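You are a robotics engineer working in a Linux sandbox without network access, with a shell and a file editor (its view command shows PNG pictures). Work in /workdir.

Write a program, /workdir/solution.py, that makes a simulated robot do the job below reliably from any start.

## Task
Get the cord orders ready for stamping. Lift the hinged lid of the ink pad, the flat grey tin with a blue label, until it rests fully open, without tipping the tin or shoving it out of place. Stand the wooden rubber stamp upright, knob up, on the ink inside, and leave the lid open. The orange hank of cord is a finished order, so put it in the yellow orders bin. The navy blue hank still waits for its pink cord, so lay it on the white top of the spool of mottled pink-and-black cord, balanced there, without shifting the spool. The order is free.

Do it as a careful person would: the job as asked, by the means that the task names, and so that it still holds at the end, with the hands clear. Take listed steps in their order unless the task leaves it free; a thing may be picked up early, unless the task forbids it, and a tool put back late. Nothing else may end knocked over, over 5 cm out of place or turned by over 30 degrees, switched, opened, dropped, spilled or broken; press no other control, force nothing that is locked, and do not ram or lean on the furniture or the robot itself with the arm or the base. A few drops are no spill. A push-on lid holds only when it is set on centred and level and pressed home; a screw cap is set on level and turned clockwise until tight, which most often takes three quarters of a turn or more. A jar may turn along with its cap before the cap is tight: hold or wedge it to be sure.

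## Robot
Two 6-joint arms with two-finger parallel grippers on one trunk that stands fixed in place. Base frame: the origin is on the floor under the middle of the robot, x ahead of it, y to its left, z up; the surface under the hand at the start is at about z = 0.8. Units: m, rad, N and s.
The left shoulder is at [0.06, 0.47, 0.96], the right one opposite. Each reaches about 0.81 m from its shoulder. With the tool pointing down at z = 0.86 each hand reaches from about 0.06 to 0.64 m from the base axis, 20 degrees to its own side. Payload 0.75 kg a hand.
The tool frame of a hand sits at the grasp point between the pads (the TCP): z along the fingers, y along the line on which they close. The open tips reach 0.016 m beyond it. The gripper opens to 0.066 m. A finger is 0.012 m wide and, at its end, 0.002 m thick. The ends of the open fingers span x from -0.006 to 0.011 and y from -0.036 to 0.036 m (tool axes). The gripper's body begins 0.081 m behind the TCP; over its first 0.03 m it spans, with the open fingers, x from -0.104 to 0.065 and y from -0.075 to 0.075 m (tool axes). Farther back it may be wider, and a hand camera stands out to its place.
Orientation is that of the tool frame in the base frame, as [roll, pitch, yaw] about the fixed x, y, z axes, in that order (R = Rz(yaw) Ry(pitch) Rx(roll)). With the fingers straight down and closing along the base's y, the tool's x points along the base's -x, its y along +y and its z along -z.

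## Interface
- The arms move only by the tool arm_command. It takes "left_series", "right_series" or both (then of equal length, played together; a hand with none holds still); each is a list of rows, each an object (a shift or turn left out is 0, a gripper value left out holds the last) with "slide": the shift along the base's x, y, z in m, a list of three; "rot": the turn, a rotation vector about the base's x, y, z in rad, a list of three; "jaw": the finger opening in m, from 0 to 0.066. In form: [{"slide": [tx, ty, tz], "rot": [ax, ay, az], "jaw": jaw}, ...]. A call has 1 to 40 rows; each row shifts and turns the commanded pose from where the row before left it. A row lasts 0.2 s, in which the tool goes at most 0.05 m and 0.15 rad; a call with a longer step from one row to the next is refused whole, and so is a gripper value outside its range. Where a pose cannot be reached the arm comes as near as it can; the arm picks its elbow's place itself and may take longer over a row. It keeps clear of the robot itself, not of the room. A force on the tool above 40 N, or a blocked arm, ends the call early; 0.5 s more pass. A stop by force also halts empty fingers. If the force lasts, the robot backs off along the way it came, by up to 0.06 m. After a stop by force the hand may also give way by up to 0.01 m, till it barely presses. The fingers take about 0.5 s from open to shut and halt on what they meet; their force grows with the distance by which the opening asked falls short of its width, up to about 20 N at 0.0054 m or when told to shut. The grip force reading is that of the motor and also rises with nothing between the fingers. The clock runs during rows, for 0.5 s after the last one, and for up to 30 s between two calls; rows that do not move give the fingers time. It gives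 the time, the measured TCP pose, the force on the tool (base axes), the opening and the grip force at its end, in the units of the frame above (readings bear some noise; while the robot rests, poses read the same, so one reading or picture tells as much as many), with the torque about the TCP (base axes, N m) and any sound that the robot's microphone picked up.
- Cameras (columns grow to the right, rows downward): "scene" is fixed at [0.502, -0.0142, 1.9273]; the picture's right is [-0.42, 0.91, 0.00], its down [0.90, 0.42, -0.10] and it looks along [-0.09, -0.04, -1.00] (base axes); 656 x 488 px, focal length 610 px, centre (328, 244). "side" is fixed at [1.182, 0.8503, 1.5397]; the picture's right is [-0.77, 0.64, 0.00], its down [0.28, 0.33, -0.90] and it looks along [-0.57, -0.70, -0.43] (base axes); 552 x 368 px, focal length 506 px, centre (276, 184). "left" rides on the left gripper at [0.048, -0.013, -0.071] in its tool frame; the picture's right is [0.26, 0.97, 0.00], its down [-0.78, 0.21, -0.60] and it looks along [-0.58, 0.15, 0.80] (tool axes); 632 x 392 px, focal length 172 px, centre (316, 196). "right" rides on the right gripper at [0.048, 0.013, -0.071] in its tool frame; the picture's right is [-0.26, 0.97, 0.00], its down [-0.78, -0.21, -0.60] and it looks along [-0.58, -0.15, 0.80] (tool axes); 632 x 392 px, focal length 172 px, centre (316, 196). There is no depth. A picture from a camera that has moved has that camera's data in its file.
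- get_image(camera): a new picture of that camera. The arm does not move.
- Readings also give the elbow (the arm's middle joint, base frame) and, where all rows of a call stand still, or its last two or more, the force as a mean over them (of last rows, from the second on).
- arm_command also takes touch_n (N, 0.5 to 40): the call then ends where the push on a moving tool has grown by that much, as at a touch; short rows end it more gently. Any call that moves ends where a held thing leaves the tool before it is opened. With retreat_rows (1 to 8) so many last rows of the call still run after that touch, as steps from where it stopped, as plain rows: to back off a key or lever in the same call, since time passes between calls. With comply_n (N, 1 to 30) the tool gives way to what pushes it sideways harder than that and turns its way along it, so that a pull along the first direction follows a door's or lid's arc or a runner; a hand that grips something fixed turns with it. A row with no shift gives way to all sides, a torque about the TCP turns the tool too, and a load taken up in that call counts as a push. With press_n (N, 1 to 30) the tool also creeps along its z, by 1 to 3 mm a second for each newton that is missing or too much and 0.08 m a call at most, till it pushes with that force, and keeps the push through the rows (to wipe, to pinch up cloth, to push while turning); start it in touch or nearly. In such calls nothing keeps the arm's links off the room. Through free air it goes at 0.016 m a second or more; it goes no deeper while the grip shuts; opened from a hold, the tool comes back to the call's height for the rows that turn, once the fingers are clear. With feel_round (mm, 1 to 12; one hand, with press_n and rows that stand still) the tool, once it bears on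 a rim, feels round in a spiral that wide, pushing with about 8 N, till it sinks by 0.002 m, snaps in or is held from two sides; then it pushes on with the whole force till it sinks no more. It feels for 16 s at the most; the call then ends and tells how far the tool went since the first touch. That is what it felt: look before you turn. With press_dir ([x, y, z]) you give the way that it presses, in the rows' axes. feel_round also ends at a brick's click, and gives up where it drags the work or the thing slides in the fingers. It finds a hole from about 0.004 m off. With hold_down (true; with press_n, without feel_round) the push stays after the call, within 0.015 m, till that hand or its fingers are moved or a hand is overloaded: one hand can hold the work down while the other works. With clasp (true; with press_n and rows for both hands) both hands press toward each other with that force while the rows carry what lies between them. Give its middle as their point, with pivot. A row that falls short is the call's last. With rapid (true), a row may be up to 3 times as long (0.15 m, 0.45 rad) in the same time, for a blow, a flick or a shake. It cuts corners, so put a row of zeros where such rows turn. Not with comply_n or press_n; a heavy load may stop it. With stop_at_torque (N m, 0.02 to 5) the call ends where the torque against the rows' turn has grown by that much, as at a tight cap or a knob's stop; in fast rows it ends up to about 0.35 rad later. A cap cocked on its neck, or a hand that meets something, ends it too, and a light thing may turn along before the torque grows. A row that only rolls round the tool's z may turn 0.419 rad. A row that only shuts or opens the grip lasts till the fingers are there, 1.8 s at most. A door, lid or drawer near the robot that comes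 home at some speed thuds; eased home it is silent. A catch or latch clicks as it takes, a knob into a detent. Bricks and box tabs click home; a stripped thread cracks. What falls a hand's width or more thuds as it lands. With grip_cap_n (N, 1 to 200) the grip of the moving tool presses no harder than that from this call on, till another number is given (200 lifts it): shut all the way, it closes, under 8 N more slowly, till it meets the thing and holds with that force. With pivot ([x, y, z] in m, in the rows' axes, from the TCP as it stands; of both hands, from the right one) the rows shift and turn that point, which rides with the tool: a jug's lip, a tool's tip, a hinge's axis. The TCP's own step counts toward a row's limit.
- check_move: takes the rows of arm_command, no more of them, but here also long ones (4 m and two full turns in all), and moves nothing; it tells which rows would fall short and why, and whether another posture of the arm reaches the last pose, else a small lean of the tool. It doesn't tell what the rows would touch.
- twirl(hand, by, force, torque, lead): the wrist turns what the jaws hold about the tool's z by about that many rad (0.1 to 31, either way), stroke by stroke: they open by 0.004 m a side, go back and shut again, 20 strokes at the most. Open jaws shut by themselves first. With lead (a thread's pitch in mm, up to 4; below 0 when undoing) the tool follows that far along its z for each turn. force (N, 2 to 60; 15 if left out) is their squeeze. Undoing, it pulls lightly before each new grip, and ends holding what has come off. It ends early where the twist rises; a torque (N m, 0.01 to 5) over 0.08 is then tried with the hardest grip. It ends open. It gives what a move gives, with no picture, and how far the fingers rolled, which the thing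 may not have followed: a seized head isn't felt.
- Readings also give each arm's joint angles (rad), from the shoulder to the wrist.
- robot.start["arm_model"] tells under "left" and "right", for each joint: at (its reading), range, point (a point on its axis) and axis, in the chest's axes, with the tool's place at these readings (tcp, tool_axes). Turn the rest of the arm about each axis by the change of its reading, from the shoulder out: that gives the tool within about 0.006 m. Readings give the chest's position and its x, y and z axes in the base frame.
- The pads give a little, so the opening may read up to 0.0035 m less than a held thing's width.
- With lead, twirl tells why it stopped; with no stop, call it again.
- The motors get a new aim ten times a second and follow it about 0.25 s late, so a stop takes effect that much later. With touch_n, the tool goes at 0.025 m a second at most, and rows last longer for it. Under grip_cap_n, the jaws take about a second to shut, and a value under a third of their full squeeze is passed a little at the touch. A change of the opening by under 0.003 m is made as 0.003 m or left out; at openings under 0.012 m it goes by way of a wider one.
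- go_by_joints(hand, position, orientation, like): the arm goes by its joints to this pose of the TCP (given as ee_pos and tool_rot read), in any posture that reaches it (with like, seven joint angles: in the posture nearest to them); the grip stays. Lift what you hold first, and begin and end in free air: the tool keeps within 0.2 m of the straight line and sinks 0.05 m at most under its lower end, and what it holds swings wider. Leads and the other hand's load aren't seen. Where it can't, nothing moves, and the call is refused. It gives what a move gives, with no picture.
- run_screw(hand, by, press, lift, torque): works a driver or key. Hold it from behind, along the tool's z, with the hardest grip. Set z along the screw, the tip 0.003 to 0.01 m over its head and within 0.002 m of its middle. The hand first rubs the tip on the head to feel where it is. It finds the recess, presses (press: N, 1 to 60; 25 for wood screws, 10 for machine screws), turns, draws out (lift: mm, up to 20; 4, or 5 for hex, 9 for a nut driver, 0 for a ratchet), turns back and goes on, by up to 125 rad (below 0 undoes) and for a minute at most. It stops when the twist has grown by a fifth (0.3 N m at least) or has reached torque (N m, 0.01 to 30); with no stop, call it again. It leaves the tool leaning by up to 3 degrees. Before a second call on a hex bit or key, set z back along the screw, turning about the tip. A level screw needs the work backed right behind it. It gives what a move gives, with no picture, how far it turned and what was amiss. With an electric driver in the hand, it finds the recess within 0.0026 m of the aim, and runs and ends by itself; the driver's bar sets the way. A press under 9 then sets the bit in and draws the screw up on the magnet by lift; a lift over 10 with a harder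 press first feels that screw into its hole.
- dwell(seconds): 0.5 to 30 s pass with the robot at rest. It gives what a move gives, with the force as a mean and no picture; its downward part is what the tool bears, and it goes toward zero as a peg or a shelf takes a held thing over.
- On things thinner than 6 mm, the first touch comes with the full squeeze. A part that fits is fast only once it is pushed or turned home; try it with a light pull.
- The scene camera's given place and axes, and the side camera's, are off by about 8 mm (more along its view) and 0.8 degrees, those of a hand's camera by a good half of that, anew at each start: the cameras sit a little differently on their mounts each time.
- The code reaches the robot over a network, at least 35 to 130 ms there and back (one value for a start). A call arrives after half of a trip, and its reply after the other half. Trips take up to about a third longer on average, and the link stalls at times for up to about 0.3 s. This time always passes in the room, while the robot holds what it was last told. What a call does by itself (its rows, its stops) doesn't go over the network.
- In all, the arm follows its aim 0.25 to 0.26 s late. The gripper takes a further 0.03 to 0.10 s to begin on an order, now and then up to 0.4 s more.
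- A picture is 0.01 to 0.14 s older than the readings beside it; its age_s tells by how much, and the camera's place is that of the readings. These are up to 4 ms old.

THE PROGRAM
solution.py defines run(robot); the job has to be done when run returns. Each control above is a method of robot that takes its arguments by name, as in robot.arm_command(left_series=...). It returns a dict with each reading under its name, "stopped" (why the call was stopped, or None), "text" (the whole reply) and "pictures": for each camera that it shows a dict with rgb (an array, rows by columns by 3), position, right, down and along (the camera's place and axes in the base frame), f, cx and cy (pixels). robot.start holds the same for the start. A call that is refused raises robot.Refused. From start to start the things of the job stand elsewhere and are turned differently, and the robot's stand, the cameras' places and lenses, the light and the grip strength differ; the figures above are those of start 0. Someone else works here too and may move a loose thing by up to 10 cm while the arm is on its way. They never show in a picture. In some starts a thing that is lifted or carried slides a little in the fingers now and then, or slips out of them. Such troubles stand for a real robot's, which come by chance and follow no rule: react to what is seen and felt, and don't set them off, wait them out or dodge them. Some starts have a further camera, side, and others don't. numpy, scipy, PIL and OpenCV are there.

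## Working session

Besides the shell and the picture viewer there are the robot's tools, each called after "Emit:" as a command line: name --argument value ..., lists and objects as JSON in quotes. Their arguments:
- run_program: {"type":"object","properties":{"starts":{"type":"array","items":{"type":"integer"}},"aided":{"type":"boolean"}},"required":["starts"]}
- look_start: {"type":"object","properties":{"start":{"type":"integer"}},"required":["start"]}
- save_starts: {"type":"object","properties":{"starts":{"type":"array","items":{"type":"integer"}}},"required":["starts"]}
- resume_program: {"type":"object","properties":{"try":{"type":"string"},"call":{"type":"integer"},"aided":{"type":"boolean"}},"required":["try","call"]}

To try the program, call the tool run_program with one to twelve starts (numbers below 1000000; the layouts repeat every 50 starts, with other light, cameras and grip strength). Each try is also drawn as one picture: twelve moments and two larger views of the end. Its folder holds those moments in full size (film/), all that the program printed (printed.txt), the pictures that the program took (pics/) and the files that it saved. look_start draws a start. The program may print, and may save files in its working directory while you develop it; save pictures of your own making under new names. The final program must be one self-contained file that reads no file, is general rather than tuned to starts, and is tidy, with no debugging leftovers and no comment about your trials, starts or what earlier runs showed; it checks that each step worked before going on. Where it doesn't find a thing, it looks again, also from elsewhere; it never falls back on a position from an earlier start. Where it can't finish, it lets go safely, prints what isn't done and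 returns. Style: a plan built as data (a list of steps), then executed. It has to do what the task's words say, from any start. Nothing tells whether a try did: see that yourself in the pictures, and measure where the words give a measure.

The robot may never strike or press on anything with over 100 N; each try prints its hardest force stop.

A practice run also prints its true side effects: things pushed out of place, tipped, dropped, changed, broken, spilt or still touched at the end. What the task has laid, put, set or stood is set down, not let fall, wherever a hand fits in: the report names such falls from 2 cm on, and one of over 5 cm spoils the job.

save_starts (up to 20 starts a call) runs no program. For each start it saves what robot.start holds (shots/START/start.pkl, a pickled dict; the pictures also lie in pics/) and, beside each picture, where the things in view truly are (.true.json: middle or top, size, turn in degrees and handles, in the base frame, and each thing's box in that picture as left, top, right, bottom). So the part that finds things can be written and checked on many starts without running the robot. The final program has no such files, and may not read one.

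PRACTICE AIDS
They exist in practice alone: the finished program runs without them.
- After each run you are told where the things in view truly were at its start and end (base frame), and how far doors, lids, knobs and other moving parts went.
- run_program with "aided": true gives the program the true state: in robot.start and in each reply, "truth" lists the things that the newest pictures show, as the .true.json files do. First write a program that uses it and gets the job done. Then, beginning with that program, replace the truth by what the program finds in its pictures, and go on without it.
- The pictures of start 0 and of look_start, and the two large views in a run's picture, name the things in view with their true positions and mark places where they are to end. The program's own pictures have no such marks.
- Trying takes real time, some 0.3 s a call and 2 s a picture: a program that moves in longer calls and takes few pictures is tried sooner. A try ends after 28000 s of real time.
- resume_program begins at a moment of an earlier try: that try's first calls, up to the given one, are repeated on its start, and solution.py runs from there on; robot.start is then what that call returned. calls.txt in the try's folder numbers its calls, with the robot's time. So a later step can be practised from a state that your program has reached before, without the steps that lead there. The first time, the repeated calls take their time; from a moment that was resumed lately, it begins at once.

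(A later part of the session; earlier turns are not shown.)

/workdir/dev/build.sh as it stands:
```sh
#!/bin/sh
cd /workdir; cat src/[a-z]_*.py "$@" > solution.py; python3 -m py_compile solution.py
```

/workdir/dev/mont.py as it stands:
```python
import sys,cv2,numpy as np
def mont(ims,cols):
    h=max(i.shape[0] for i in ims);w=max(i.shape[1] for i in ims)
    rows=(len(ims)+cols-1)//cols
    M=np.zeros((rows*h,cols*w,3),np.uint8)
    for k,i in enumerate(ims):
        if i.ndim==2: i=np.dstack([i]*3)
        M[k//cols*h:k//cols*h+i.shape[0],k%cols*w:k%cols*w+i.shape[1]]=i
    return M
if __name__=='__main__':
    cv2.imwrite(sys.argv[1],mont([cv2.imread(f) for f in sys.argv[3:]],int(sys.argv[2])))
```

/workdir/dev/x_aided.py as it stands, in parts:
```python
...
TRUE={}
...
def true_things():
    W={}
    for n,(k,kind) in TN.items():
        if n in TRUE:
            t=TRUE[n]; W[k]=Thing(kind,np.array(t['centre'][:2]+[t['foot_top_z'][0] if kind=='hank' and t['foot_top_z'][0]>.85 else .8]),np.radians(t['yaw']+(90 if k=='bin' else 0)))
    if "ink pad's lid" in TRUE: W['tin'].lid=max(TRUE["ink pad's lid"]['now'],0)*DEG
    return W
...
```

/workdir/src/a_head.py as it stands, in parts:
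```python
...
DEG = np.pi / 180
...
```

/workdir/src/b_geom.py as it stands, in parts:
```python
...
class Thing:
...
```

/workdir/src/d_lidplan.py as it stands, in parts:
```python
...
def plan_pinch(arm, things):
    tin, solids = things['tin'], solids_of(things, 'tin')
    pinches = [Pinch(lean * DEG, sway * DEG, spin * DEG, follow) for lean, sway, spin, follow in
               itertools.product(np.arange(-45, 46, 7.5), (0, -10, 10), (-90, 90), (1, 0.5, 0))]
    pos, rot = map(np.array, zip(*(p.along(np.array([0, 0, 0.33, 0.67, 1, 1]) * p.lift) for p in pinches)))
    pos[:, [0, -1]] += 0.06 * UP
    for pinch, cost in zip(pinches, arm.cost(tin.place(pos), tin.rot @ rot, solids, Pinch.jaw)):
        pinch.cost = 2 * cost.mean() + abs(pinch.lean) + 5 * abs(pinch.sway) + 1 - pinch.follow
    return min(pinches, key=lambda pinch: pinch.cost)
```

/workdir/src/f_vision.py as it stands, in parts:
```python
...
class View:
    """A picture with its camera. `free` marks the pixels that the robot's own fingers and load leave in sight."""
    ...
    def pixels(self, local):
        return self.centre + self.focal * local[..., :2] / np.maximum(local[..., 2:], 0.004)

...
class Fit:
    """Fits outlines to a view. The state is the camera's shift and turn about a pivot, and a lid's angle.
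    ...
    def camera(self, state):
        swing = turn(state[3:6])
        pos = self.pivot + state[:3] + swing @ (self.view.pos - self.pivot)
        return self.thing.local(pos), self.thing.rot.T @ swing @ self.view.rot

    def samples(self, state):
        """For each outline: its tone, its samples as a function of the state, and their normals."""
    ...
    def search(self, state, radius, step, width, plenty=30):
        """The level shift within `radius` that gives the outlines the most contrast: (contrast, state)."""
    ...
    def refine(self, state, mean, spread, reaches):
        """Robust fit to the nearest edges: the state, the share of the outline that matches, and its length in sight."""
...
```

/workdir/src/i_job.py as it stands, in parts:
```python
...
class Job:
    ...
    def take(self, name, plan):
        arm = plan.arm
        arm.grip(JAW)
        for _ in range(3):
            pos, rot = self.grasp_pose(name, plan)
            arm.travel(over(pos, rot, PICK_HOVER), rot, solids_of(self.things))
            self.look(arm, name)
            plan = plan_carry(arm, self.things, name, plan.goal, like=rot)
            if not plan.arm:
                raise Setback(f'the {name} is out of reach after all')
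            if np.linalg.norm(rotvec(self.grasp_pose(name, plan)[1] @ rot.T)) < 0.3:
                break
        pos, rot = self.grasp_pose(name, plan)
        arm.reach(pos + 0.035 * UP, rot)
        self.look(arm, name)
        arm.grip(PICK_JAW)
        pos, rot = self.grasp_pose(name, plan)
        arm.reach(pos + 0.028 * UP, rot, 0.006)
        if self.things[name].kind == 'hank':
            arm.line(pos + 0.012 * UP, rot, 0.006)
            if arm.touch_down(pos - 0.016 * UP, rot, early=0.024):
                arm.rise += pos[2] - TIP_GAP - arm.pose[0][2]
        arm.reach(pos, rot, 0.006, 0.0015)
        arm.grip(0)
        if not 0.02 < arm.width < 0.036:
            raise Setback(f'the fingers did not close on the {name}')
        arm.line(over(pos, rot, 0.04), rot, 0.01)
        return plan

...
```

Emit:
run_program --starts '[1,2]' --aided true

```text
start 1: the program ran to its end; ended at 149 s after 88 calls; force stops 0; side effects: none; picture: runs/007_start1/film.png
truly, at the start (base frame, m): ink pad's lid middle [0.328, 0.024, 0.818], turned to -0.0 degrees (shut 0.0, open 130.0); rubber stamp middle [0.44, 0.213, 0.839], turned -38.0 degrees; ink pad middle [0.333, 0.026, 0.808], turned -68.0 degrees; orange hank of cord middle [0.42, -0.176, 0.815], turned 100.0 degrees; order bin middle [0.605, -0.213, 0.862], turned 92.0 degrees; navy blue hank of cord middle [0.47, 0.379, 0.815], turned 44.0 degrees; pink camouflage cord spool middle [0.579, -0.046, 0.859], turned 150.0 degrees; white cord spool middle [0.597, 0.216, 0.856], turned -90.0 degrees; pink camouflage cord end middle [0.534, -0.08, 0.804]
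truly, at the end (base frame, m): ink pad's lid middle [0.395, 0.051, 0.849], turned to 129.8 degrees (shut 0.0, open 130.0); rubber stamp middle [0.332, 0.031, 0.853], turned -71.0 degrees; ink pad middle [0.337, 0.027, 0.808], turned -68.0 degrees; orange hank of cord middle [0.425, -0.175, 0.815], turned 98.0 degrees; order bin middle [0.605, -0.213, 0.862], turned 92.0 degrees; navy blue hank of cord middle [0.474, 0.374, 0.815], turned 41.0 degrees; pink camouflage cord spool middle [0.579, -0.046, 0.859], turned 150.0 degrees; scale's ZERO key middle [0.563, -0.463, 0.838], slid to -0.0 (shut 0.0, open 0.004); scale's gram and metre key middle [0.563, -0.491, 0.838], slid to -0.0 (shut 0.0, open 0.004); scale's ON key middle [0.563, -0.435, 0.838], slid to -0.0 (shut 0.0, open 0.004)
truly, parts that move: ink pad's lid turns from 0 (shut) to 130 (open) degrees: -0 at the start, -0 to 129.8 on the way, 129.8 at the end; scale's ZERO key slides from 0 (shut) to 4 (open) mm: -0 at the start, -0 to -0 on the way, -0 at the end; scale's gram and metre key slides from 0 (shut) to 4 (open) mm: -0 at the start, -0 to -0 on the way, -0 at the end; scale's ON key slides from 0 (shut) to 4 (open) mm: -0 at the start, -0 to -0 on the way, -0 at the end; scale pan slides from -2 (shut) to 8 (open) mm: -0 at the start, -0 to -0 on the way, -0 at the end

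start 2: the program ran to its end; ended at 210 s after 131 calls; force stops 0; side effects: none; picture: runs/007_start2/film.png
truly, at the start (base frame, m): ink pad's lid middle [0.302, 0.12, 0.818], turned to -0.0 degrees (shut 0.0, open 130.0); rubber stamp middle [0.411, 0.128, 0.839], turned 118.0 degrees; ink pad middle [0.297, 0.12, 0.808], turned 86.0 degrees; orange hank of cord middle [0.326, -0.109, 0.815], turned -84.0 degrees; order bin middle [0.535, -0.163, 0.862], turned 87.0 degrees; navy blue hank of cord middle [0.371, 0.338, 0.815], turned -71.0 degrees; pink camouflage cord spool middle [0.584, 0.137, 0.859], turned 93.0 degrees; pink camouflage cord end middle [0.531, 0.156, 0.804]; white cord spool middle [0.597, 0.266, 0.856], turned -90.0 degrees
truly, at the end (base frame, m): ink pad's lid middle [0.234, 0.135, 0.849], turned to 128.3 degrees (shut 0.0, open 130.0); rubber stamp middle [0.294, 0.133, 0.853], turned 86.0 degrees; ink pad middle [0.296, 0.131, 0.808], turned 86.0 degrees; orange hank of cord middle [0.544, -0.155, 0.819], turned -4.0 degrees; order bin middle [0.535, -0.163, 0.863], turned 87.0 degrees; navy blue hank of cord middle [0.369, 0.336, 0.815], turned -70.0 degrees; pink camouflage cord spool middle [0.584, 0.137, 0.859], turned 93.0 degrees; scale's gram and metre key middle [0.563, -0.441, 0.838], slid to -0.0 (shut 0.0, open 0.004); scale's ZERO key middle [0.563, -0.413, 0.838], slid to -0.0 (shut 0.0, open 0.004); scale's ON key middle [0.563, -0.385, 0.838], slid to -0.0 (shut 0.0, open 0.004)
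truly, parts that move: ink pad's lid turns from 0 (shut) to 130 (open) degrees: -0 at the start, -0 to 128.3 on the way, 128.3 at the end; scale's gram and metre key slides from 0 (shut) to 4 (open) mm: -0 at the start, -0 to -0 on the way, -0 at the end; scale's ZERO key slides from 0 (shut) to 4 (open) mm: -0 at the start, -0 to -0 on the way, -0 at the end; scale's ON key slides from 0 (shut) to 4 (open) mm: -0 at the start, -0 to -0 on the way, -0 at the end; scale pan slides from -2 (shut) to 8 (open) mm: -0 at the start, -0 to -0 on the way, -0 at the end
```

```bash
cd /workdir; grep -v survey runs/007_start1/notes.txt | cut -c1-210; echo; grep -v survey runs/007_start2/notes.txt | cut -c1-210
```

```text
== orange 11.7
   cmd right 0.066 {} ->  pos [0.2473, -0.4709, 1.1057] w 0.066 F [9.1, 1.8, 8.5] 
   cmd right 0.052 {} ->  pos [0.4152, -0.1605, 0.8603] w 0.052 F [8.6, 10.7, -5.0] 
   cmd right  {'touch_n': 3.5} -> stopped in row 6 (right hand): the force on the tool changed pos [0.4148, -0.1597, 0.8234] w 0.0523 F [3.6, 6.0, 3.0] 
   cmd right 0 {} ->  pos [0.4182, -0.1575, 0.8261] w 0.02 F [-10.8, -13.3, 1.2] 
SETBACK the fingers did not close on the orange
   cmd left 0.066 {'grip_cap_n': 200} ->  pos [0.2477, 0.4716, 1.1029] w 0.066 F [3.4, 0.9, 3.2] 
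   cmd right 0.066 {'grip_cap_n': 200} ->  pos [0.4183, -0.1571, 0.8259] w 0.0658 F [-4.9, -6.2, -0.5] 
== navy 43.4
   cmd left 0.066 {} ->  pos [0.2476, 0.4715, 1.1027] w 0.066 F [1.6, 0.9, 1.2] 
   cmd left 0.052 {} ->  pos [0.4669, 0.3774, 0.8538] w 0.052 F [0.4, -1.9, 5.8] 
   cmd left  {'touch_n': 3.5} -> stopped in row 3 (left hand): the force on the tool changed  pos [0.4702, 0.3767, 0.8239] w 0.052 F [2.9, -1.5, -2.9] 
   cmd left 0 {} ->  pos [0.466, 0.3787, 0.8281] w 0.019 F [9.7, -7.4, -3.2] 
SETBACK the fingers did not close on the navy
   cmd left 0.066 {'grip_cap_n': 200} ->  pos [0.4658, 0.3788, 0.8282] w 0.0658 F [10.9, -6.8, -9.4] 
   cmd right 0.066 {'grip_cap_n': 200} ->  pos [0.2495, -0.4689, 1.1108] w 0.0658 F [1.4, 0.9, 2.3] 
== lid 69.5
   cmd left 0.066 {} ->  pos [0.2557, 0.467, 1.1156] w 0.0658 F [3.6, -1.9, -6.3] 
  tin [ 0.8 -0.8  3.5] [ 0.9 -4.5 -1.2  0. ] 0.73 656
  tin [1.  0.1 2.9] [ 1.  -4.6 -1.5  0. ] 0.65 788
  tin [ 0.3 -1.1  4.1] [ 1.5 -3.3 -1.5 -0.2] 0.65 884
== stamp 111.0
   cmd left 0.066 {} ->  pos [0.2532, 0.4699, 1.1098] w 0.0658 F [10.8, -0.1, 5.6] 
   cmd left 0.052 {} ->  pos [0.4387, 0.2164, 0.8907] w 0.0517 F [-2.4, 0.8, 2.0] 
   cmd left 0 {} ->  pos [0.4394, 0.214, 0.8584] w 0.0268 F [4.0, -1.9, 7.7] 
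   cmd left  {'touch_n': 3.5} -> stopped in row 6 (left hand): the force on the tool changed  pos [0.3343, 0.0294, 0.8737] w 0.0265 F [-6.1, 10.3, -2.6] 
   cmd left 0.05 {} ->  pos [0.3328, 0.0302, 0.8753] w 0.0504 F [-10.7, 15.1, -2.6] 

== orange 12.4
   cmd right 0.066 {} ->  pos [0.2486, -0.4724, 1.1086] w 0.066 F [8.1, 1.1, 6.1] 
   cmd right 0.052 {} ->  pos [0.3251, -0.0933, 0.8568] w 0.0519 F [3.0, 4.1, -4.8] 
   cmd right  {'touch_n': 3.5} -> stopped in row 4 (right hand): the force on the tool changed pos [0.3245, -0.0939, 0.8221] w 0.0519 F [-5.4, -9.3, -0.5] 
   cmd right 0 {} ->  pos [0.3245, -0.094, 0.8243] w 0.0201 F [9.2, 15.9, 0.7] 
   cmd right  {'touch_n': 3.5} -> stopped in row 4 (right hand): the force on the tool changed pos [0.5201, -0.1632, 0.8543] w 0.0201 F [-8.8, -5.9, -1.7] 
   cmd right 0.034 {} ->  pos [0.5198, -0.1634, 0.8545] w 0.0342 F [-10.9, -8.2, -2.2] 
== navy 62.5
   cmd left 0.066 {} ->  pos [0.2475, 0.473, 1.1027] w 0.066 F [0.6, -0.2, 0.0] 
   cmd left 0.052 {} ->  pos [0.3684, 0.3401, 0.8573] w 0.0519 F [6.7, -4.4, -5.5] 
   cmd left  {'touch_n': 3.5} -> stopped in row 5 (left hand): the force on the tool changed  pos [0.3682, 0.339, 0.8192] w 0.0522 F [-1.8, 1.2, 0.0] 
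   cmd left 0 {} ->  pos [0.3715, 0.3375, 0.8229] w 0.0198 F [-1.5, 0.6, -2.7] 
SETBACK the fingers did not close on the navy
   cmd left 0.066 {'grip_cap_n': 200} ->  pos [0.3721, 0.338, 0.823] w 0.066 F [4.8, -1.5, -7.1] 
   cmd right 0.066 {'grip_cap_n': 200} ->  pos [0.2474, -0.4685, 1.117] w 0.066 F [-0.2, -1.2, 0.7] 
== lid 92.1
   cmd left 0.066 {} ->  pos [0.2481, 0.4689, 1.1011] w 0.066 F [6.1, -1.1, 1.0] 
  tin [-1.   2.2  0.4] [-0.9  1.6  2.9  0. ] 0.94 824
  tin [-0.1  1.3  0.8] [-1.1  1.6  3.3  0. ] 0.98 1012
   cmd left 0.046 {} ->  pos [0.3501, 0.1111, 0.8503] w 0.0459 F [-5.6, 8.4, 2.8] 
  tin [0.8 0.3 1.3] [-1.2  1.4  3.4  0. ] 0.98 1076
   cmd left 0 {'grip_cap_n': 4} ->  pos [0.3491, 0.1126, 0.8215] w 0.0276 F [5.8, -7.1, 0.6] 
   cmd left 0.046 {'grip_cap_n': 200} ->  pos [0.3142, 0.1148, 0.891] w 0.0456 F [3.0, -8.1, -6.8] 
== lid 131.8
   cmd left 0.066 {} ->  pos [0.2509, 0.4684, 1.1056] w 0.0657 F [1.9, -2.5, -4.5] 
  tin [-14.3   2.4   5.3] [-1.6 -3.5  2.4 52.7] 0.69 764
  tin [4.2 1.3 4.9] [-1.6 -3.6  2.8 53.1] 0.69 928
  tin [ 3.4 -0.2  3.9] [-1.4 -3.3  2.9 53. ] 0.69 980
== stamp 171.5
   cmd left 0.066 {} ->  pos [0.2479, 0.4683, 1.0975] w 0.0657 F [9.3, -1.2, 4.7] 
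   cmd left 0.052 {} ->  pos [0.4111, 0.1315, 0.896] w 0.0516 F [13.4, -12.5, -3.0] 
   cmd left 0 {} ->  pos [0.4134, 0.1279, 0.8599] w 0.0276 F [-13.4, 10.7, -0.2] 
   cmd left  {'touch_n': 3.5} -> stopped in row 6 (left hand): the force on the tool changed  pos [0.2981, 0.1311, 0.8738] w 0.0276 F [2.0, -3.8, 0.9] 
   cmd left 0.05 {} ->  pos [0.2976, 0.1321, 0.8739] w 0.0504 F [-2.4, 3.2, -0.7] 
```

```bash
cd /workdir; grep survey runs/007_start2/notes.txt | grep -o "ink pa[^|]*|" | paste - - | tail -3; cat > dev/shots.py <<'EOF'
import sys,glob,pickle,time; sys.path.insert(0,'/workdir/dev'); import T
from mont import mont
exec(''.join(open(f).read() for f in sorted(glob.glob('/workdir/src/[a-z]_*.py'))))
np.set_printoptions(precision=3,suppress=True,linewidth=170)
TN={'ink pad':('tin','tin'),'rubber stamp':('stamp','stamp'),'orange hank of cord':('orange','hank'),'navy blue hank of cord':('navy','hank'),'order bin':('bin','bin'),'pink camouflage cord spool':('pink','spool'),'white cord spool':('white','spool')}
def things_of(TRUE):
    W={}
    for n,(k,kind) in TN.items():
        if n in TRUE:
            t=TRUE[n]; W[k]=Thing(kind,np.array(t['centre'][:2]+[t['foot_top_z'][0] if kind in('hank','stamp') else .8]),np.radians(t['yaw']+(90 if k=='bin' else 0)))
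    if "ink pad's lid" in TRUE and 'tin' in W: W['tin'].lid=max(TRUE["ink pad's lid"]['now'],0)*DEG
    return W
def view_of(s):
    v=View.__new__(View); v.rgb=s['rgb'].astype(np.float32); v.pos,v.rot,v.focal,v.centre=s['pos'],s['rot'],s['focal'],s['centre']; v.free=s['free'].astype(np.float32); v.tones={}; return v
def load(pat,tag=None):
    for f in sorted(glob.glob(f'/workdir/runs/{pat}/shots.pkl')):
        for i,s in enumerate(pickle.load(open(f,'rb'))):
            if tag is None or s['tag'] in tag.split(): s['id']=f.split('/')[-2].replace('_start','.')+'.%d'%i; yield s
def draw(v,fit=None,x=None,txt='',k=1,g=.7):
    im=(255*(v.rgb[...,::-1]/255)**g).astype(np.uint8); im=cv2.resize(im,None,fx=k,fy=k,interpolation=cv2.INTER_CUBIC)
    if fit is not None:
        eye,ax=fit.camera(x)
        for (_,P,_,n),col in zip(fit.samples(x),((0,0,255),(0,255,0),(255,0,255))):
            for u in v.pixels((P-eye)@ax):
                if 0<=u[0]<v.free.shape[1] and 0<=u[1]<v.free.shape[0]: cv2.circle(im,tuple(np.round((u+.5)*k-.5).astype(int)),1,col if v.free[int(u[1]),int(u[0])] else (0,255,255),-1)
    cv2.putText(im,txt,(3,14),0,.45,(0,200,0)); return im
EOF
cat > /tmp/t.py <<'EOF'
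exec(open('/workdir/dev/shots.py').read())
ims=[]
for s in load('007*','tin'):
    v=view_of(s); t=things_of(s['true'])['tin']; fit=Fit(v,tin_model,t,s['tool'][0]); x=np.r_[np.zeros(6),t.lid]
    _,x=fit.search(x,.03,.003,5); x0=x
    x,q,n=fit.refine(x,np.r_[0,0,0,0,0,0,t.lid],np.array([.02,.02,.01,.06,.06,.06,.1 if t.lid>.1 else .005]),(8,5,3,2,2))
    print(s['id'],x0[:2]*1e3,x[:3]*1e3,x[3:]/DEG,round(t.lid/DEG,1),round(q,2)); ims.append(draw(v,fit,x,s['id']))
cv2.imwrite('/tmp/m.png',mont([ims[i] for i in(0,2,4,7,8,9,10,11,12)],3))
EOF
python3 /tmp/t.py
```

```text
ink pa [0.289, 0.131, 0.848] 46.9|	ink pa [0.297, 0.131, 0.808] (86.0, 0)|
ink pa [0.234, 0.135, 0.849] 128.3|	ink pa [0.296, 0.131, 0.808] (86.0, 0)|
ink pa [0.234, 0.135, 0.849] 128.3|	ink pa [0.296, 0.131, 0.808] (86.0, 0)|
007.1.7 [12. -0.] [ 0.839 -0.827  3.528] [ 0.854 -4.502 -1.185  0.018] -0.0 0.73
007.1.8 [ 9. -0.] [ 1.818 -0.683  2.901] [ 1.013 -4.587 -1.479  0.029] -0.0 0.64
007.1.9 [ 9. -0.] [ 2.145 -1.851  4.137] [ 1.546 -3.223 -1.462 -0.238] -0.0 0.67
007.1.10 [9. 3.] [21.879  6.268 -2.797] [ -1.426   4.744  -0.96  137.886] 129.7 0.87
007.1.14 [9. 3.] [8.387 5.817 3.905] [ -0.952   0.311  -0.694 140.659] 129.7 0.75
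007.2.8 [-3. -0.] [-0.955  2.192  0.403] [-0.881  1.628  2.931  0.023] -0.0 0.94
007.2.9 [-3. -0.] [-1.05   3.504  0.849] [-1.132  1.575  3.258  0.009] -0.0 0.98
007.2.10 [-3. -0.] [-0.24   3.775  1.344] [-1.196  1.379  3.386  0.007] -0.0 0.98
007.2.12 [-6. -0.] [-14.296   2.405   5.304] [-1.627 -3.454  2.436 52.7  ] 46.9 0.69
007.2.13 [-3.  3.] [-9.906  3.691  4.904] [-1.556 -3.457  2.76  52.969] 46.9 0.69
007.2.14 [-3.  3.] [-6.709  3.469  3.905] [-1.397 -3.208  2.927 52.892] 46.9 0.68
007.2.15 [-6.  6.] [-18.054   6.377  -7.   ] [ -1.748  -4.664   2.131 134.117] 128.3 0.69
007.2.19 [-3. -3.] [-14.362   9.42   -0.184] [ -4.817  -4.188   2.184 137.808] 128.3 0.61
```

View /tmp/m.png

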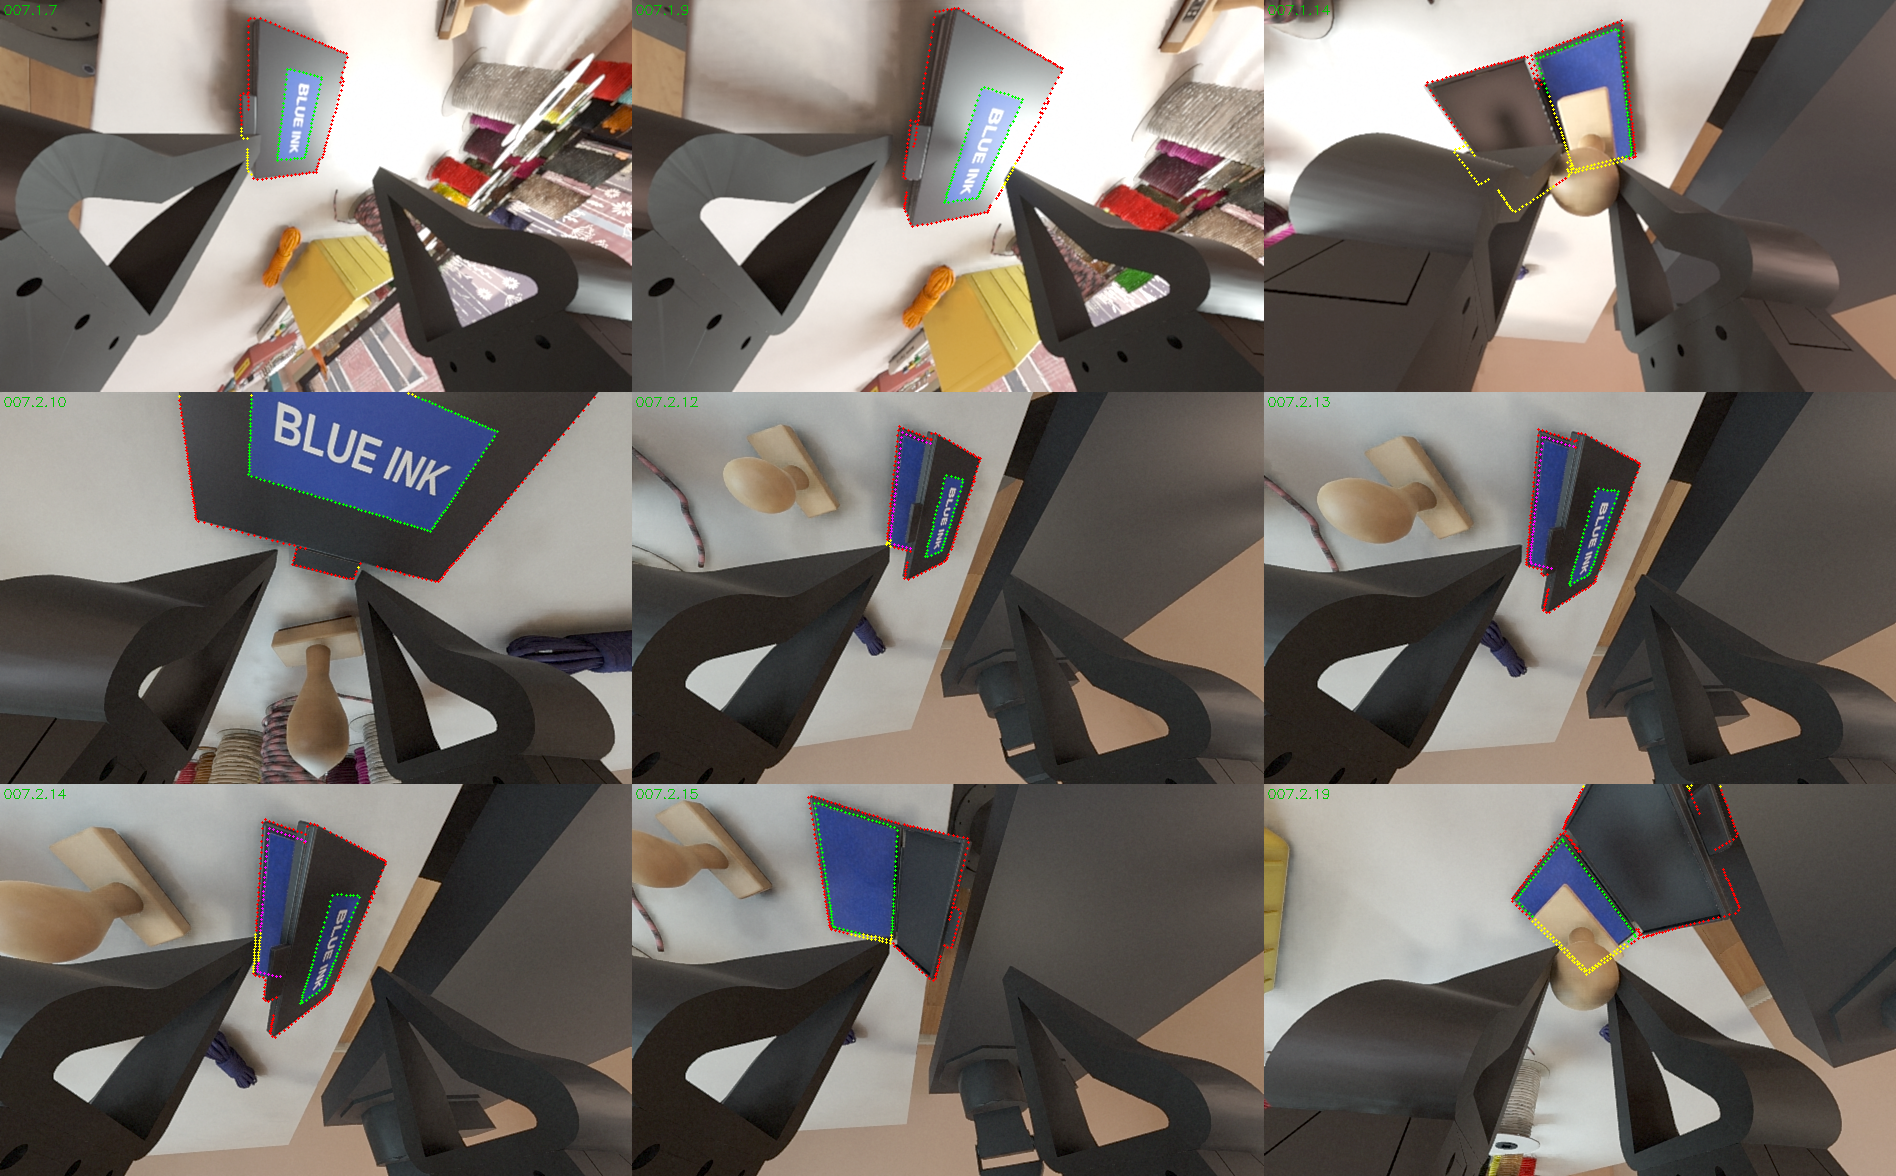

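```bash
cd /workdir; sed -i 's/if not 0.02 < arm.width < 0.036/if not 0.014 < arm.width < 0.036/' src/i_job.py; sed -i 's/(-90, 90), (1, 0.5, 0))/(-90, 90), (0,))/' src/d_lidplan.py; sed -i 's/^            if job.things\[.tin.\].lid<125\*DEG: step(.lid.,job.open_lid)/            if job.things["tin"].lid<125*DEG: step("lid",job.open_lid)/' dev/x_aided1.py;  dev/build.sh dev/x_aided.py dev/x_aided1.py
```

```text
(no output)
```

Emit:
run_program --starts '[0,4,6,8,26,27]' --aided true

```text
start 0: the program ran to its end; ended at 205 s after 125 calls; force stops 0; side effects: none; picture: runs/008_start0/film.png
truly, at the start (base frame, m): ink pad's lid middle [0.343, 0.091, 0.818], turned to -0.0 degrees (shut 0.0, open 130.0); rubber stamp middle [0.469, 0.25, 0.839], turned 72.0 degrees; ink pad middle [0.343, 0.096, 0.808], turned -5.0 degrees; orange hank of cord middle [0.519, -0.055, 0.815], turned -12.0 degrees; order bin middle [0.591, -0.221, 0.862], turned 97.0 degrees; navy blue hank of cord middle [0.4, 0.266, 0.815], turned 85.0 degrees; pink camouflage cord spool middle [0.639, 0.081, 0.859], turned -103.0 degrees; white cord spool middle [0.647, 0.216, 0.856], turned -90.0 degrees
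truly, at the end (base frame, m): ink pad's lid middle [0.349, 0.162, 0.85], turned to 126.5 degrees (shut 0.0, open 130.0); rubber stamp middle [0.345, 0.103, 0.853], turned -5.0 degrees; ink pad middle [0.344, 0.101, 0.808], turned -5.0 degrees; orange hank of cord middle [0.584, -0.223, 0.819], turned 0.0 degrees; order bin middle [0.591, -0.221, 0.863], turned 97.0 degrees; navy blue hank of cord middle [0.634, 0.08, 0.93], turned 149.0 degrees; pink camouflage cord spool middle [0.639, 0.081, 0.859], turned -103.0 degrees
truly, parts that move: ink pad's lid turns from 0 (shut) to 130 (open) degrees: -0 at the start, -0 to 126.5 on the way, 126.5 at the end; scale's ON key slides from 0 (shut) to 4 (open) mm: -0 at the start, -0 to -0 on the way, -0 at the end; scale's ZERO key slides from 0 (shut) to 4 (open) mm: -0 at the start, -0 to -0 on the way, -0 at the end; scale pan slides from -2 (shut) to 8 (open) mm: -0 at the start, -0 to -0 on the way, -0 at the end; scale's gram and metre key slides from 0 (shut) to 4 (open) mm: -0 at the start, -0 to -0 on the way, -0 at the end

start 4: the program crashed; ended at 99 s after 63 calls; force stops 2, the hardest at 40 N; side effects: none; picture: runs/008_start4/film.png
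truly, at the start (base frame, m): ink pad's lid middle [0.418, 0.005, 0.818], turned to -0.0 degrees (shut 0.0, open 130.0); rubber stamp middle [0.357, 0.126, 0.839], turned -113.0 degrees; ink pad middle [0.423, 0.003, 0.808], turned -110.0 degrees; orange hank of cord middle [0.292, -0.086, 0.815], turned -120.0 degrees; order bin middle [0.552, -0.261, 0.862], turned 95.0 degrees; navy blue hank of cord middle [0.464, 0.322, 0.815], turned -160.0 degrees; pink camouflage cord spool middle [0.55, -0.087, 0.859], turned -177.0 degrees; pink camouflage cord end middle [0.531, -0.14, 0.804]; white cord spool middle [0.597, 0.166, 0.856], turned -90.0 degrees
truly, at the end (base frame, m): ink pad's lid middle [0.418, 0.005, 0.818], turned to -0.0 degrees (shut 0.0, open 130.0); rubber stamp middle [0.357, 0.126, 0.839], turned -113.0 degrees; ink pad middle [0.423, 0.003, 0.808], turned -110.0 degrees; orange hank of cord middle [0.545, -0.259, 0.819], turned -177.0 degrees; order bin middle [0.552, -0.261, 0.863], turned 95.0 degrees; navy blue hank of cord middle [0.548, -0.096, 0.93], turned 131.0 degrees; pink camouflage cord spool middle [0.55, -0.087, 0.859], turned -177.0 degrees; pink camouflage cord end middle [0.531, -0.14, 0.804]; beige diamond cord spool middle [0.721, -0.041, 0.843], turned -81.0 degrees; white cord spool middle [0.597, 0.166, 0.856], turned -90.0 degrees; neon red cord spool middle [0.795, 0.068, 0.856], turned -69.0 degrees; neon red cord end middle [0.794, 0.04, 0.805]; caramel cord end middle [0.833, -0.122, 0.804]; caramel cord spool middle [0.867, -0.102, 0.857], turned -90.0 degrees; fuchsia cord spool middle [0.741, 0.201, 0.843], turned -52.0 degrees; grey weighing dish middle [0.84, -0.28, 0.809], turned -90.0 degrees
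truly, parts that move: ink pad's lid turns from 0 (shut) to 130 (open) degrees: -0 at the start, -0 to -0 on the way, -0 at the end; scale's ON key slides from 0 (shut) to 4 (open) mm: -0 at the start, -0 to -0 on the way, -0 at the end; scale's ZERO key slides from 0 (shut) to 4 (open) mm: -0 at the start, -0 to -0 on the way, -0 at the end; scale's gram and metre key slides from 0 (shut) to 4 (open) mm: -0 at the start, -0 to -0 on the way, -0 at the end; scale pan slides from -2 (shut) to 8 (open) mm: -0 at the start, -0 to -0 on the way, -0 at the end
Traceback (most recent call last):
  File "solution.py", line 1096, in run
    step('navy',lambda:job.carry('navy',ON_SPOOL))
    ~~~~^^^^^^^^^^^^^^^^^^^^^^^^^^^^^^^^^^^^^^^^^^
  File "solution.py", line 1092, in step
    job.survey()
    ~~~~~~~~~~^^
  File "solution.py", line 1080, in survey
    self.park(); keep('scene',View(self.link.picture('scene'))); self.things=true_things()
    ~~~~~~~~~^^
  File "solution.py", line 917, in park
    arm.travel(spot, DOWN, solids_of(self.things))
    ~~~~~~~~~~^^^^^^^^^^^^^^^^^^^^^^^^^^^^^^^^^^^^
  File "solution.py", line 887, in travel
    self.play(max(options, key=lambda option: option[:2])[2][1:])
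    ~~~~~~~~~^^^^^^^^^^^^^^^^^^^^^^^^^^^^^^^^^^^^^^^^^^^^^^^^^^^^
  File "solution.py", line 849, in play
    raise Setback(f'the {self.hand} arm stopped: {stopped}')
<run_path>.Setback: the left arm stopped: stopped in row 3 (left hand): the force on the tool passed its limit at 40 N (the readings are from after the stop); the commanded pose is now the measured one

start 6: the program ran to its end; ended at 227 s after 146 calls; force stops 0; side effects: none; picture: runs/008_start6/film.png
truly, at the start (base frame, m): ink pad's lid middle [0.448, 0.103, 0.818], turned to -0.0 degrees (shut 0.0, open 130.0); rubber stamp middle [0.33, 0.141, 0.839], turned -8.0 degrees; ink pad middle [0.443, 0.104, 0.808], turned 76.0 degrees; orange hank of cord middle [0.357, -0.054, 0.815], turned -110.0 degrees; order bin middle [0.628, -0.194, 0.862], turned -57.0 degrees; navy blue hank of cord middle [0.383, 0.276, 0.815], turned -103.0 degrees; pink camouflage cord spool middle [0.592, 0.024, 0.859], turned 18.0 degrees; white cord spool middle [0.597, 0.216, 0.856], turned -90.0 degrees; pink camouflage cord end middle [0.597, 0.08, 0.804]
truly, at the end (base frame, m): ink pad's lid middle [0.379, 0.117, 0.852], turned to 122.5 degrees (shut 0.0, open 130.0); rubber stamp middle [0.438, 0.109, 0.853], turned -101.0 degrees; ink pad middle [0.436, 0.106, 0.808], turned 79.0 degrees; orange hank of cord middle [0.623, -0.199, 0.819], turned -146.0 degrees; order bin middle [0.628, -0.195, 0.863], turned -57.0 degrees; navy blue hank of cord middle [0.589, 0.023, 0.93], turned -39.0 degrees; pink camouflage cord spool middle [0.592, 0.024, 0.859], turned 18.0 degrees; scale's ZERO key middle [0.563, -0.463, 0.838], slid to -0.0 (shut 0.0, open 0.004); scale's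 gram and metre key middle [0.563, -0.491, 0.838], slid to -0.0 (shut 0.0, open 0.004); scale's ON key middle [0.563, -0.435, 0.838], slid to -0.0 (shut 0.0, open 0.004)
truly, parts that move: ink pad's lid turns from 0 (shut) to 130 (open) degrees: -0 at the start, -0 to 130 on the way, 122.5 at the end; scale's ZERO key slides from 0 (shut) to 4 (open) mm: -0 at the start, -0 to -0 on the way, -0 at the end; scale's gram and metre key slides from 0 (shut) to 4 (open) mm: -0 at the start, -0 to -0 on the way, -0 at the end; scale's ON key slides from 0 (shut) to 4 (open) mm: -0 at the start, -0 to -0 on the way, -0 at the end; scale pan slides from -2 (shut) to 8 (open) mm: -0 at the start, -0 to -0 on the way, -0 at the end

start 8: the program ran to its end; ended at 185 s after 111 calls; force stops 0; side effects: none; picture: runs/008_start8/film.png
truly, at the start (base frame, m): ink pad's lid middle [0.366, 0.098, 0.818], turned to -0.0 degrees (shut 0.0, open 130.0); rubber stamp middle [0.49, 0.245, 0.839], turned -65.0 degrees; ink pad middle [0.361, 0.097, 0.808], turned 100.0 degrees; orange hank of cord middle [0.304, -0.109, 0.815], turned 150.0 degrees; order bin middle [0.608, -0.109, 0.862], turned 100.0 degrees; navy blue hank of cord middle [0.457, 0.368, 0.815], turned 8.0 degrees; pink camouflage cord spool middle [0.561, 0.093, 0.859], turned 138.0 degrees; pink camouflage cord end middle [0.51, 0.069, 0.804]; scale's gram and metre key middle [0.563, -0.441, 0.838], slid to -0.0 (shut 0.0, open 0.004); white cord spool middle [0.597, 0.266, 0.856], turned -90.0 degrees; scale's ZERO key middle [0.563, -0.413, 0.838], slid to -0.0 (shut 0.0, open 0.004); scale's ON key middle [0.563, -0.385, 0.838], slid to -0.0 (shut 0.0, open 0.004)
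truly, at the end (base frame, m): ink pad's lid middle [0.296, 0.086, 0.85], turned to 126.1 degrees (shut 0.0, open 130.0); rubber stamp middle [0.355, 0.09, 0.853], turned -83.0 degrees; ink pad middle [0.356, 0.095, 0.808], turned 98.0 degrees; orange hank of cord middle [0.59, -0.111, 0.819], turned -168.0 degrees; order bin middle [0.608, -0.109, 0.862], turned 100.0 degrees; navy blue hank of cord middle [0.558, 0.087, 0.93], turned -43.0 degrees; pink camouflage cord spool middle [0.561, 0.093, 0.859], turned 138.0 degrees; scale's gram and metre key middle [0.563, -0.441, 0.838], slid to -0.0 (shut 0.0, open 0.004); scale's ZERO key middle [0.563, -0.413, 0.838], slid to -0.0 (shut 0.0, open 0.004); scale's ON key middle [0.563, -0.385, 0.838], slid to -0.0 (shut 0.0, open 0.004)
truly, parts that move: ink pad's lid turns from 0 (shut) to 130 (open) degrees: -0 at the start, -0 to 126.1 on the way, 126.1 at the end; scale's gram and metre key slides from 0 (shut) to 4 (open) mm: -0 at the start, -0 to -0 on the way, -0 at the end; scale's ZERO key slides from 0 (shut) to 4 (open) mm: -0 at the start, -0 to -0 on the way, -0 at the end; scale's ON key slides from 0 (shut) to 4 (open) mm: -0 at the start, -0 to -0 on the way, -0 at the end; scale pan slides from -2 (shut) to 8 (open) mm: -0 at the start, -0 to -0 on the way, -0 at the end

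start 26: the program ran to its end; ended at 206 s after 106 calls; force stops 0; side effects: none; picture: runs/008_start26/film.png
truly, at the start (base frame, m): ink pad's lid middle [0.465, -0.032, 0.818], turned to -0.0 degrees (shut 0.0, open 130.0); rubber stamp middle [0.513, 0.087, 0.839], turned -118.0 degrees; ink pad middle [0.465, -0.027, 0.808], turned 5.0 degrees; orange hank of cord middle [0.412, -0.267, 0.815], turned -83.0 degrees; order bin middle [0.592, -0.264, 0.862], turned 98.0 degrees; navy blue hank of cord middle [0.507, 0.209, 0.815], turned -53.0 degrees; pink camouflage cord spool middle [0.621, -0.064, 0.859], turned 146.0 degrees
truly, at the end (base frame, m): ink pad's lid middle [0.463, -0.029, 0.818], turned to -0.0 degrees (shut 0.0, open 130.0); rubber stamp middle [0.466, -0.025, 0.859], turned -173.0 degrees; ink pad middle [0.462, -0.024, 0.808], turned 8.0 degrees; orange hank of cord middle [0.355, -0.161, 0.815], turned -177.0 degrees; order bin middle [0.592, -0.264, 0.862], turned 98.0 degrees; navy blue hank of cord middle [0.629, -0.041, 0.928], turned -25.0 degrees; pink camouflage cord spool middle [0.621, -0.064, 0.859], turned 146.0 degrees
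truly, parts that move: ink pad's lid turns from 0 (shut) to 130 (open) degrees: -0 at the start, -0 to 130 on the way, -0 at the end; scale's ON key slides from 0 (shut) to 4 (open) mm: -0 at the start, -0 to -0 on the way, -0 at the end; scale's ZERO key slides from 0 (shut) to 4 (open) mm: -0 at the start, -0 to -0 on the way, -0 at the end; scale's gram and metre key slides from 0 (shut) to 4 (open) mm: -0 at the start, -0 to -0 on the way, -0 at the end; scale pan slides from -2 (shut) to 8 (open) mm: -0 at the start, -0 to -0 on the way, -0 at the end

start 27: the program ran to its end; ended at 213 s after 124 calls; force stops 0; side effects: none; picture: runs/008_start27/film.png
truly, at the start (base frame, m): ink pad's lid middle [0.491, -0.021, 0.818], turned to -0.0 degrees (shut 0.0, open 130.0); rubber stamp middle [0.312, 0.292, 0.839], turned 141.0 degrees; ink pad middle [0.486, -0.021, 0.808], turned 100.0 degrees; orange hank of cord middle [0.334, -0.109, 0.815], turned -171.0 degrees; order bin middle [0.55, -0.18, 0.862], turned -90.0 degrees; navy blue hank of cord middle [0.351, 0.397, 0.815], turned 158.0 degrees; pink camouflage cord spool middle [0.549, 0.114, 0.859], turned 25.0 degrees; pink camouflage cord end middle [0.547, 0.17, 0.804]
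truly, at the end (base frame, m): ink pad's lid middle [0.419, -0.043, 0.849], turned to 130.0 degrees (shut 0.0, open 130.0); rubber stamp middle [0.487, -0.04, 0.853], turned 94.0 degrees; ink pad middle [0.482, -0.037, 0.808], turned 95.0 degrees; orange hank of cord middle [0.544, -0.182, 0.819], turned -177.0 degrees; order bin middle [0.55, -0.18, 0.863], turned -90.0 degrees; navy blue hank of cord middle [0.549, 0.112, 0.93], turned -9.0 degrees; pink camouflage cord spool middle [0.549, 0.114, 0.859], turned 26.0 degrees; scale's gram and metre key middle [0.563, -0.441, 0.838], slid to -0.0 (shut 0.0, open 0.004); scale's ZERO key middle [0.563, -0.413, 0.838], slid to -0.0 (shut 0.0, open 0.004); scale's ON key middle [0.563, -0.385, 0.838], slid to -0.0 (shut 0.0, open 0.004)
truly, parts that move: ink pad's lid turns from 0 (shut) to 130 (open) degrees: -0 at the start, -0 to 130 on the way, 130 at the end; scale's gram and metre key slides from 0 (shut) to 4 (open) mm: -0 at the start, -0 to -0 on the way, -0 at the end; scale's ZERO key slides from 0 (shut) to 4 (open) mm: -0 at the start, -0 to -0 on the way, -0 at the end; scale's ON key slides from 0 (shut) to 4 (open) mm: -0 at the start, -0 to -0 on the way, -0 at the end; scale pan slides from -2 (shut) to 8 (open) mm: -0 at the start, -0 to -0 on the way, -0 at the end
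```

```bash
cd /workdir; grep -v survey runs/008_start4/notes.txt | tail -8| cut -c1-230; echo; grep -v "survey\|0.066 {\|0.052 {" runs/008_start26/notes.txt | cut -c1-200;  echo; for s in 0 6 8 26 27; do echo $s; grep survey runs/008_start$s/notes.txt | grep -o "ink pa[^|]*|" | paste - - | tail -4 | uniq; done
```

```text
   cmd left 0.052 {} ->  pos [0.4578, 0.3231, 0.8522] w 0.0521 F [2.1, -1.7, 6.2] 
   cmd left  {'touch_n': 3.5} -> stopped in row 3 (left hand): the force on the tool changed  pos [0.4601, 0.3223, 0.8225] w 0.0521 F [6.1, -3.5, -5.5] 
   cmd left 0 {} ->  pos [0.462, 0.3212, 0.826] w 0.019 F [1.0, -1.0, -3.5] 
   cmd left  {'touch_n': 3.5} -> stopped in row 1 (left hand): the force on the tool passed i pos [0.5467, -0.0866, 0.955] w 0.019 F [8.7, -10.7, 1.8] 
SETBACK the left arm stopped: stopped in row 1 (left hand): the force on the tool passed its limit at 40 N (the readings are from after the stop); the commanded pose is now the measured one
   cmd left 0.066 {'grip_cap_n': 200} ->  pos [0.5466, -0.0864, 0.9544] w 0.0659 F [13.3, -15.2, 3.9] 
   cmd right 0.066 {'grip_cap_n': 200} ->  pos [0.246, -0.4706, 1.1067] w 0.0659 F [2.4, 1.8, 3.6] 
   cmd left  {} -> stopped in row 3 (left hand): the force on the tool passed i pos [0.5454, -0.0854, 0.9505] w 0.0659 F [-18.8, 19.9, -3.3] 

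== orange 12.3
MOVED orange
   cmd right  {'touch_n': 3.5} -> stopped in row 6 (right hand): the force on the tool changed pos [0.4044, -0.2053, 0.8242] w 0.0517 F [-3.1, -3.5, 0.6] 
   cmd right 0 {} ->  pos [0.4052, -0.2034, 0.828] w 0.0197 F [-0.3, -0.4, -2.0] 
   cmd right  {'touch_n': 3.5} -> stopped in row 3 (right hand): the force on the tool changed pos [0.3589, -0.156, 0.8345] w 0.0197 F [-0.9, -1.6, -1.7] 
   cmd right 0.056 {} ->  pos [0.3587, -0.1564, 0.8347] w 0.0557 F [1.4, 0.7, -1.6] 
== navy 81.5
   cmd left  {'touch_n': 3.5} -> stopped in row 4 (left hand): the force on the tool changed  pos [0.4928, 0.2338, 0.8301] w 0.0518 F [-4.2, 1.1, 0.1] 
   cmd left 0 {} ->  pos [0.4979, 0.2349, 0.8353] w 0.0193 F [1.2, 1.7, -2.0] 
   cmd left  {'touch_n': 3.5} -> stopped in row 2 (left hand): the force on the tool changed  pos [0.599, -0.0455, 0.9632] w 0.0192 F [-5.6, 4.8, -2.2] 
SETBACK the left hand met something on its way down
== lid 126.5
  tin [0.3 0.1 4.4] [ 1.1  2.1 -4.8  0.2] 0.63 620
  tin [ 1.2 -1.2  4.5] [ 1.1  2.4 -4.6  0.2] 0.74 816
  tin [-0.8 -0.7  5.4] [-0.2  3.  -4.8 -0.1] 0.69 868
== stamp 165.7
   cmd left 0 {} ->  pos [0.5154, 0.091, 0.8624] w 0.0291 F [20.4, -24.2, 0.3] 
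   cmd left  {'touch_n': 3.5} -> stopped in row 5 (left hand): the force on the tool changed  pos [0.47, -0.0238, 0.8817] w 0.029 F [-0.7, 2.0, -1.7] 
   cmd left 0.05 {} ->  pos [0.4678, -0.0217, 0.8802] w 0.05 F [-8.7, 14.1, -3.2] 

0
ink pa [0.343, 0.091, 0.818] -0.0|	ink pa [0.343, 0.096, 0.808] (-5.0, 0)|
ink pa [0.349, 0.162, 0.85] 126.5|	ink pa [0.344, 0.102, 0.808] (-5.0, 0)|
ink pa [0.349, 0.162, 0.85] 126.5|	ink pa [0.344, 0.101, 0.808] (-5.0, 0)|
6
ink pa [0.448, 0.103, 0.818] -0.0|	ink pa [0.443, 0.104, 0.808] (76.0, 0)|
ink pa [0.429, 0.107, 0.848] 47.4|	ink pa [0.437, 0.106, 0.808] (79.0, 0)|
ink pa [0.375, 0.118, 0.849] 129.9|	ink pa [0.436, 0.106, 0.808] (79.0, 0)|
ink pa [0.379, 0.117, 0.852] 122.5|	ink pa [0.436, 0.106, 0.808] (79.0, 0)|
8
ink pa [0.366, 0.098, 0.818] -0.0|	ink pa [0.361, 0.097, 0.808] (100.0, 0)|
ink pa [0.296, 0.086, 0.85] 126.0|	ink pa [0.356, 0.095, 0.808] (98.0, 0)|
ink pa [0.296, 0.086, 0.85] 126.1|	ink pa [0.356, 0.095, 0.808] (98.0, 0)|
26
ink pa [0.465, -0.032, 0.818] -0.0|	ink pa [0.465, -0.027, 0.808] (5.0, 0)|
ink pa [0.458, 0.041, 0.849] 130.0|	ink pa [0.465, -0.021, 0.808] (6.0, 0)|
ink pa [0.463, -0.029, 0.818] -0.0|	ink pa [0.462, -0.024, 0.808] (8.0, 0)|
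27
ink pa [0.491, -0.021, 0.818] -0.0|	ink pa [0.486, -0.021, 0.808] (100.0, 0)|
ink pa [0.478, -0.037, 0.843] 38.1|	ink pa [0.482, -0.036, 0.808] (95.0, 0)|
ink pa [0.418, -0.042, 0.849] 130.0|	ink pa [0.481, -0.036, 0.808] (95.0, 0)|
ink pa [0.419, -0.043, 0.849] 130.0|	ink pa [0.482, -0.037, 0.808] (95.0, 0)|
```

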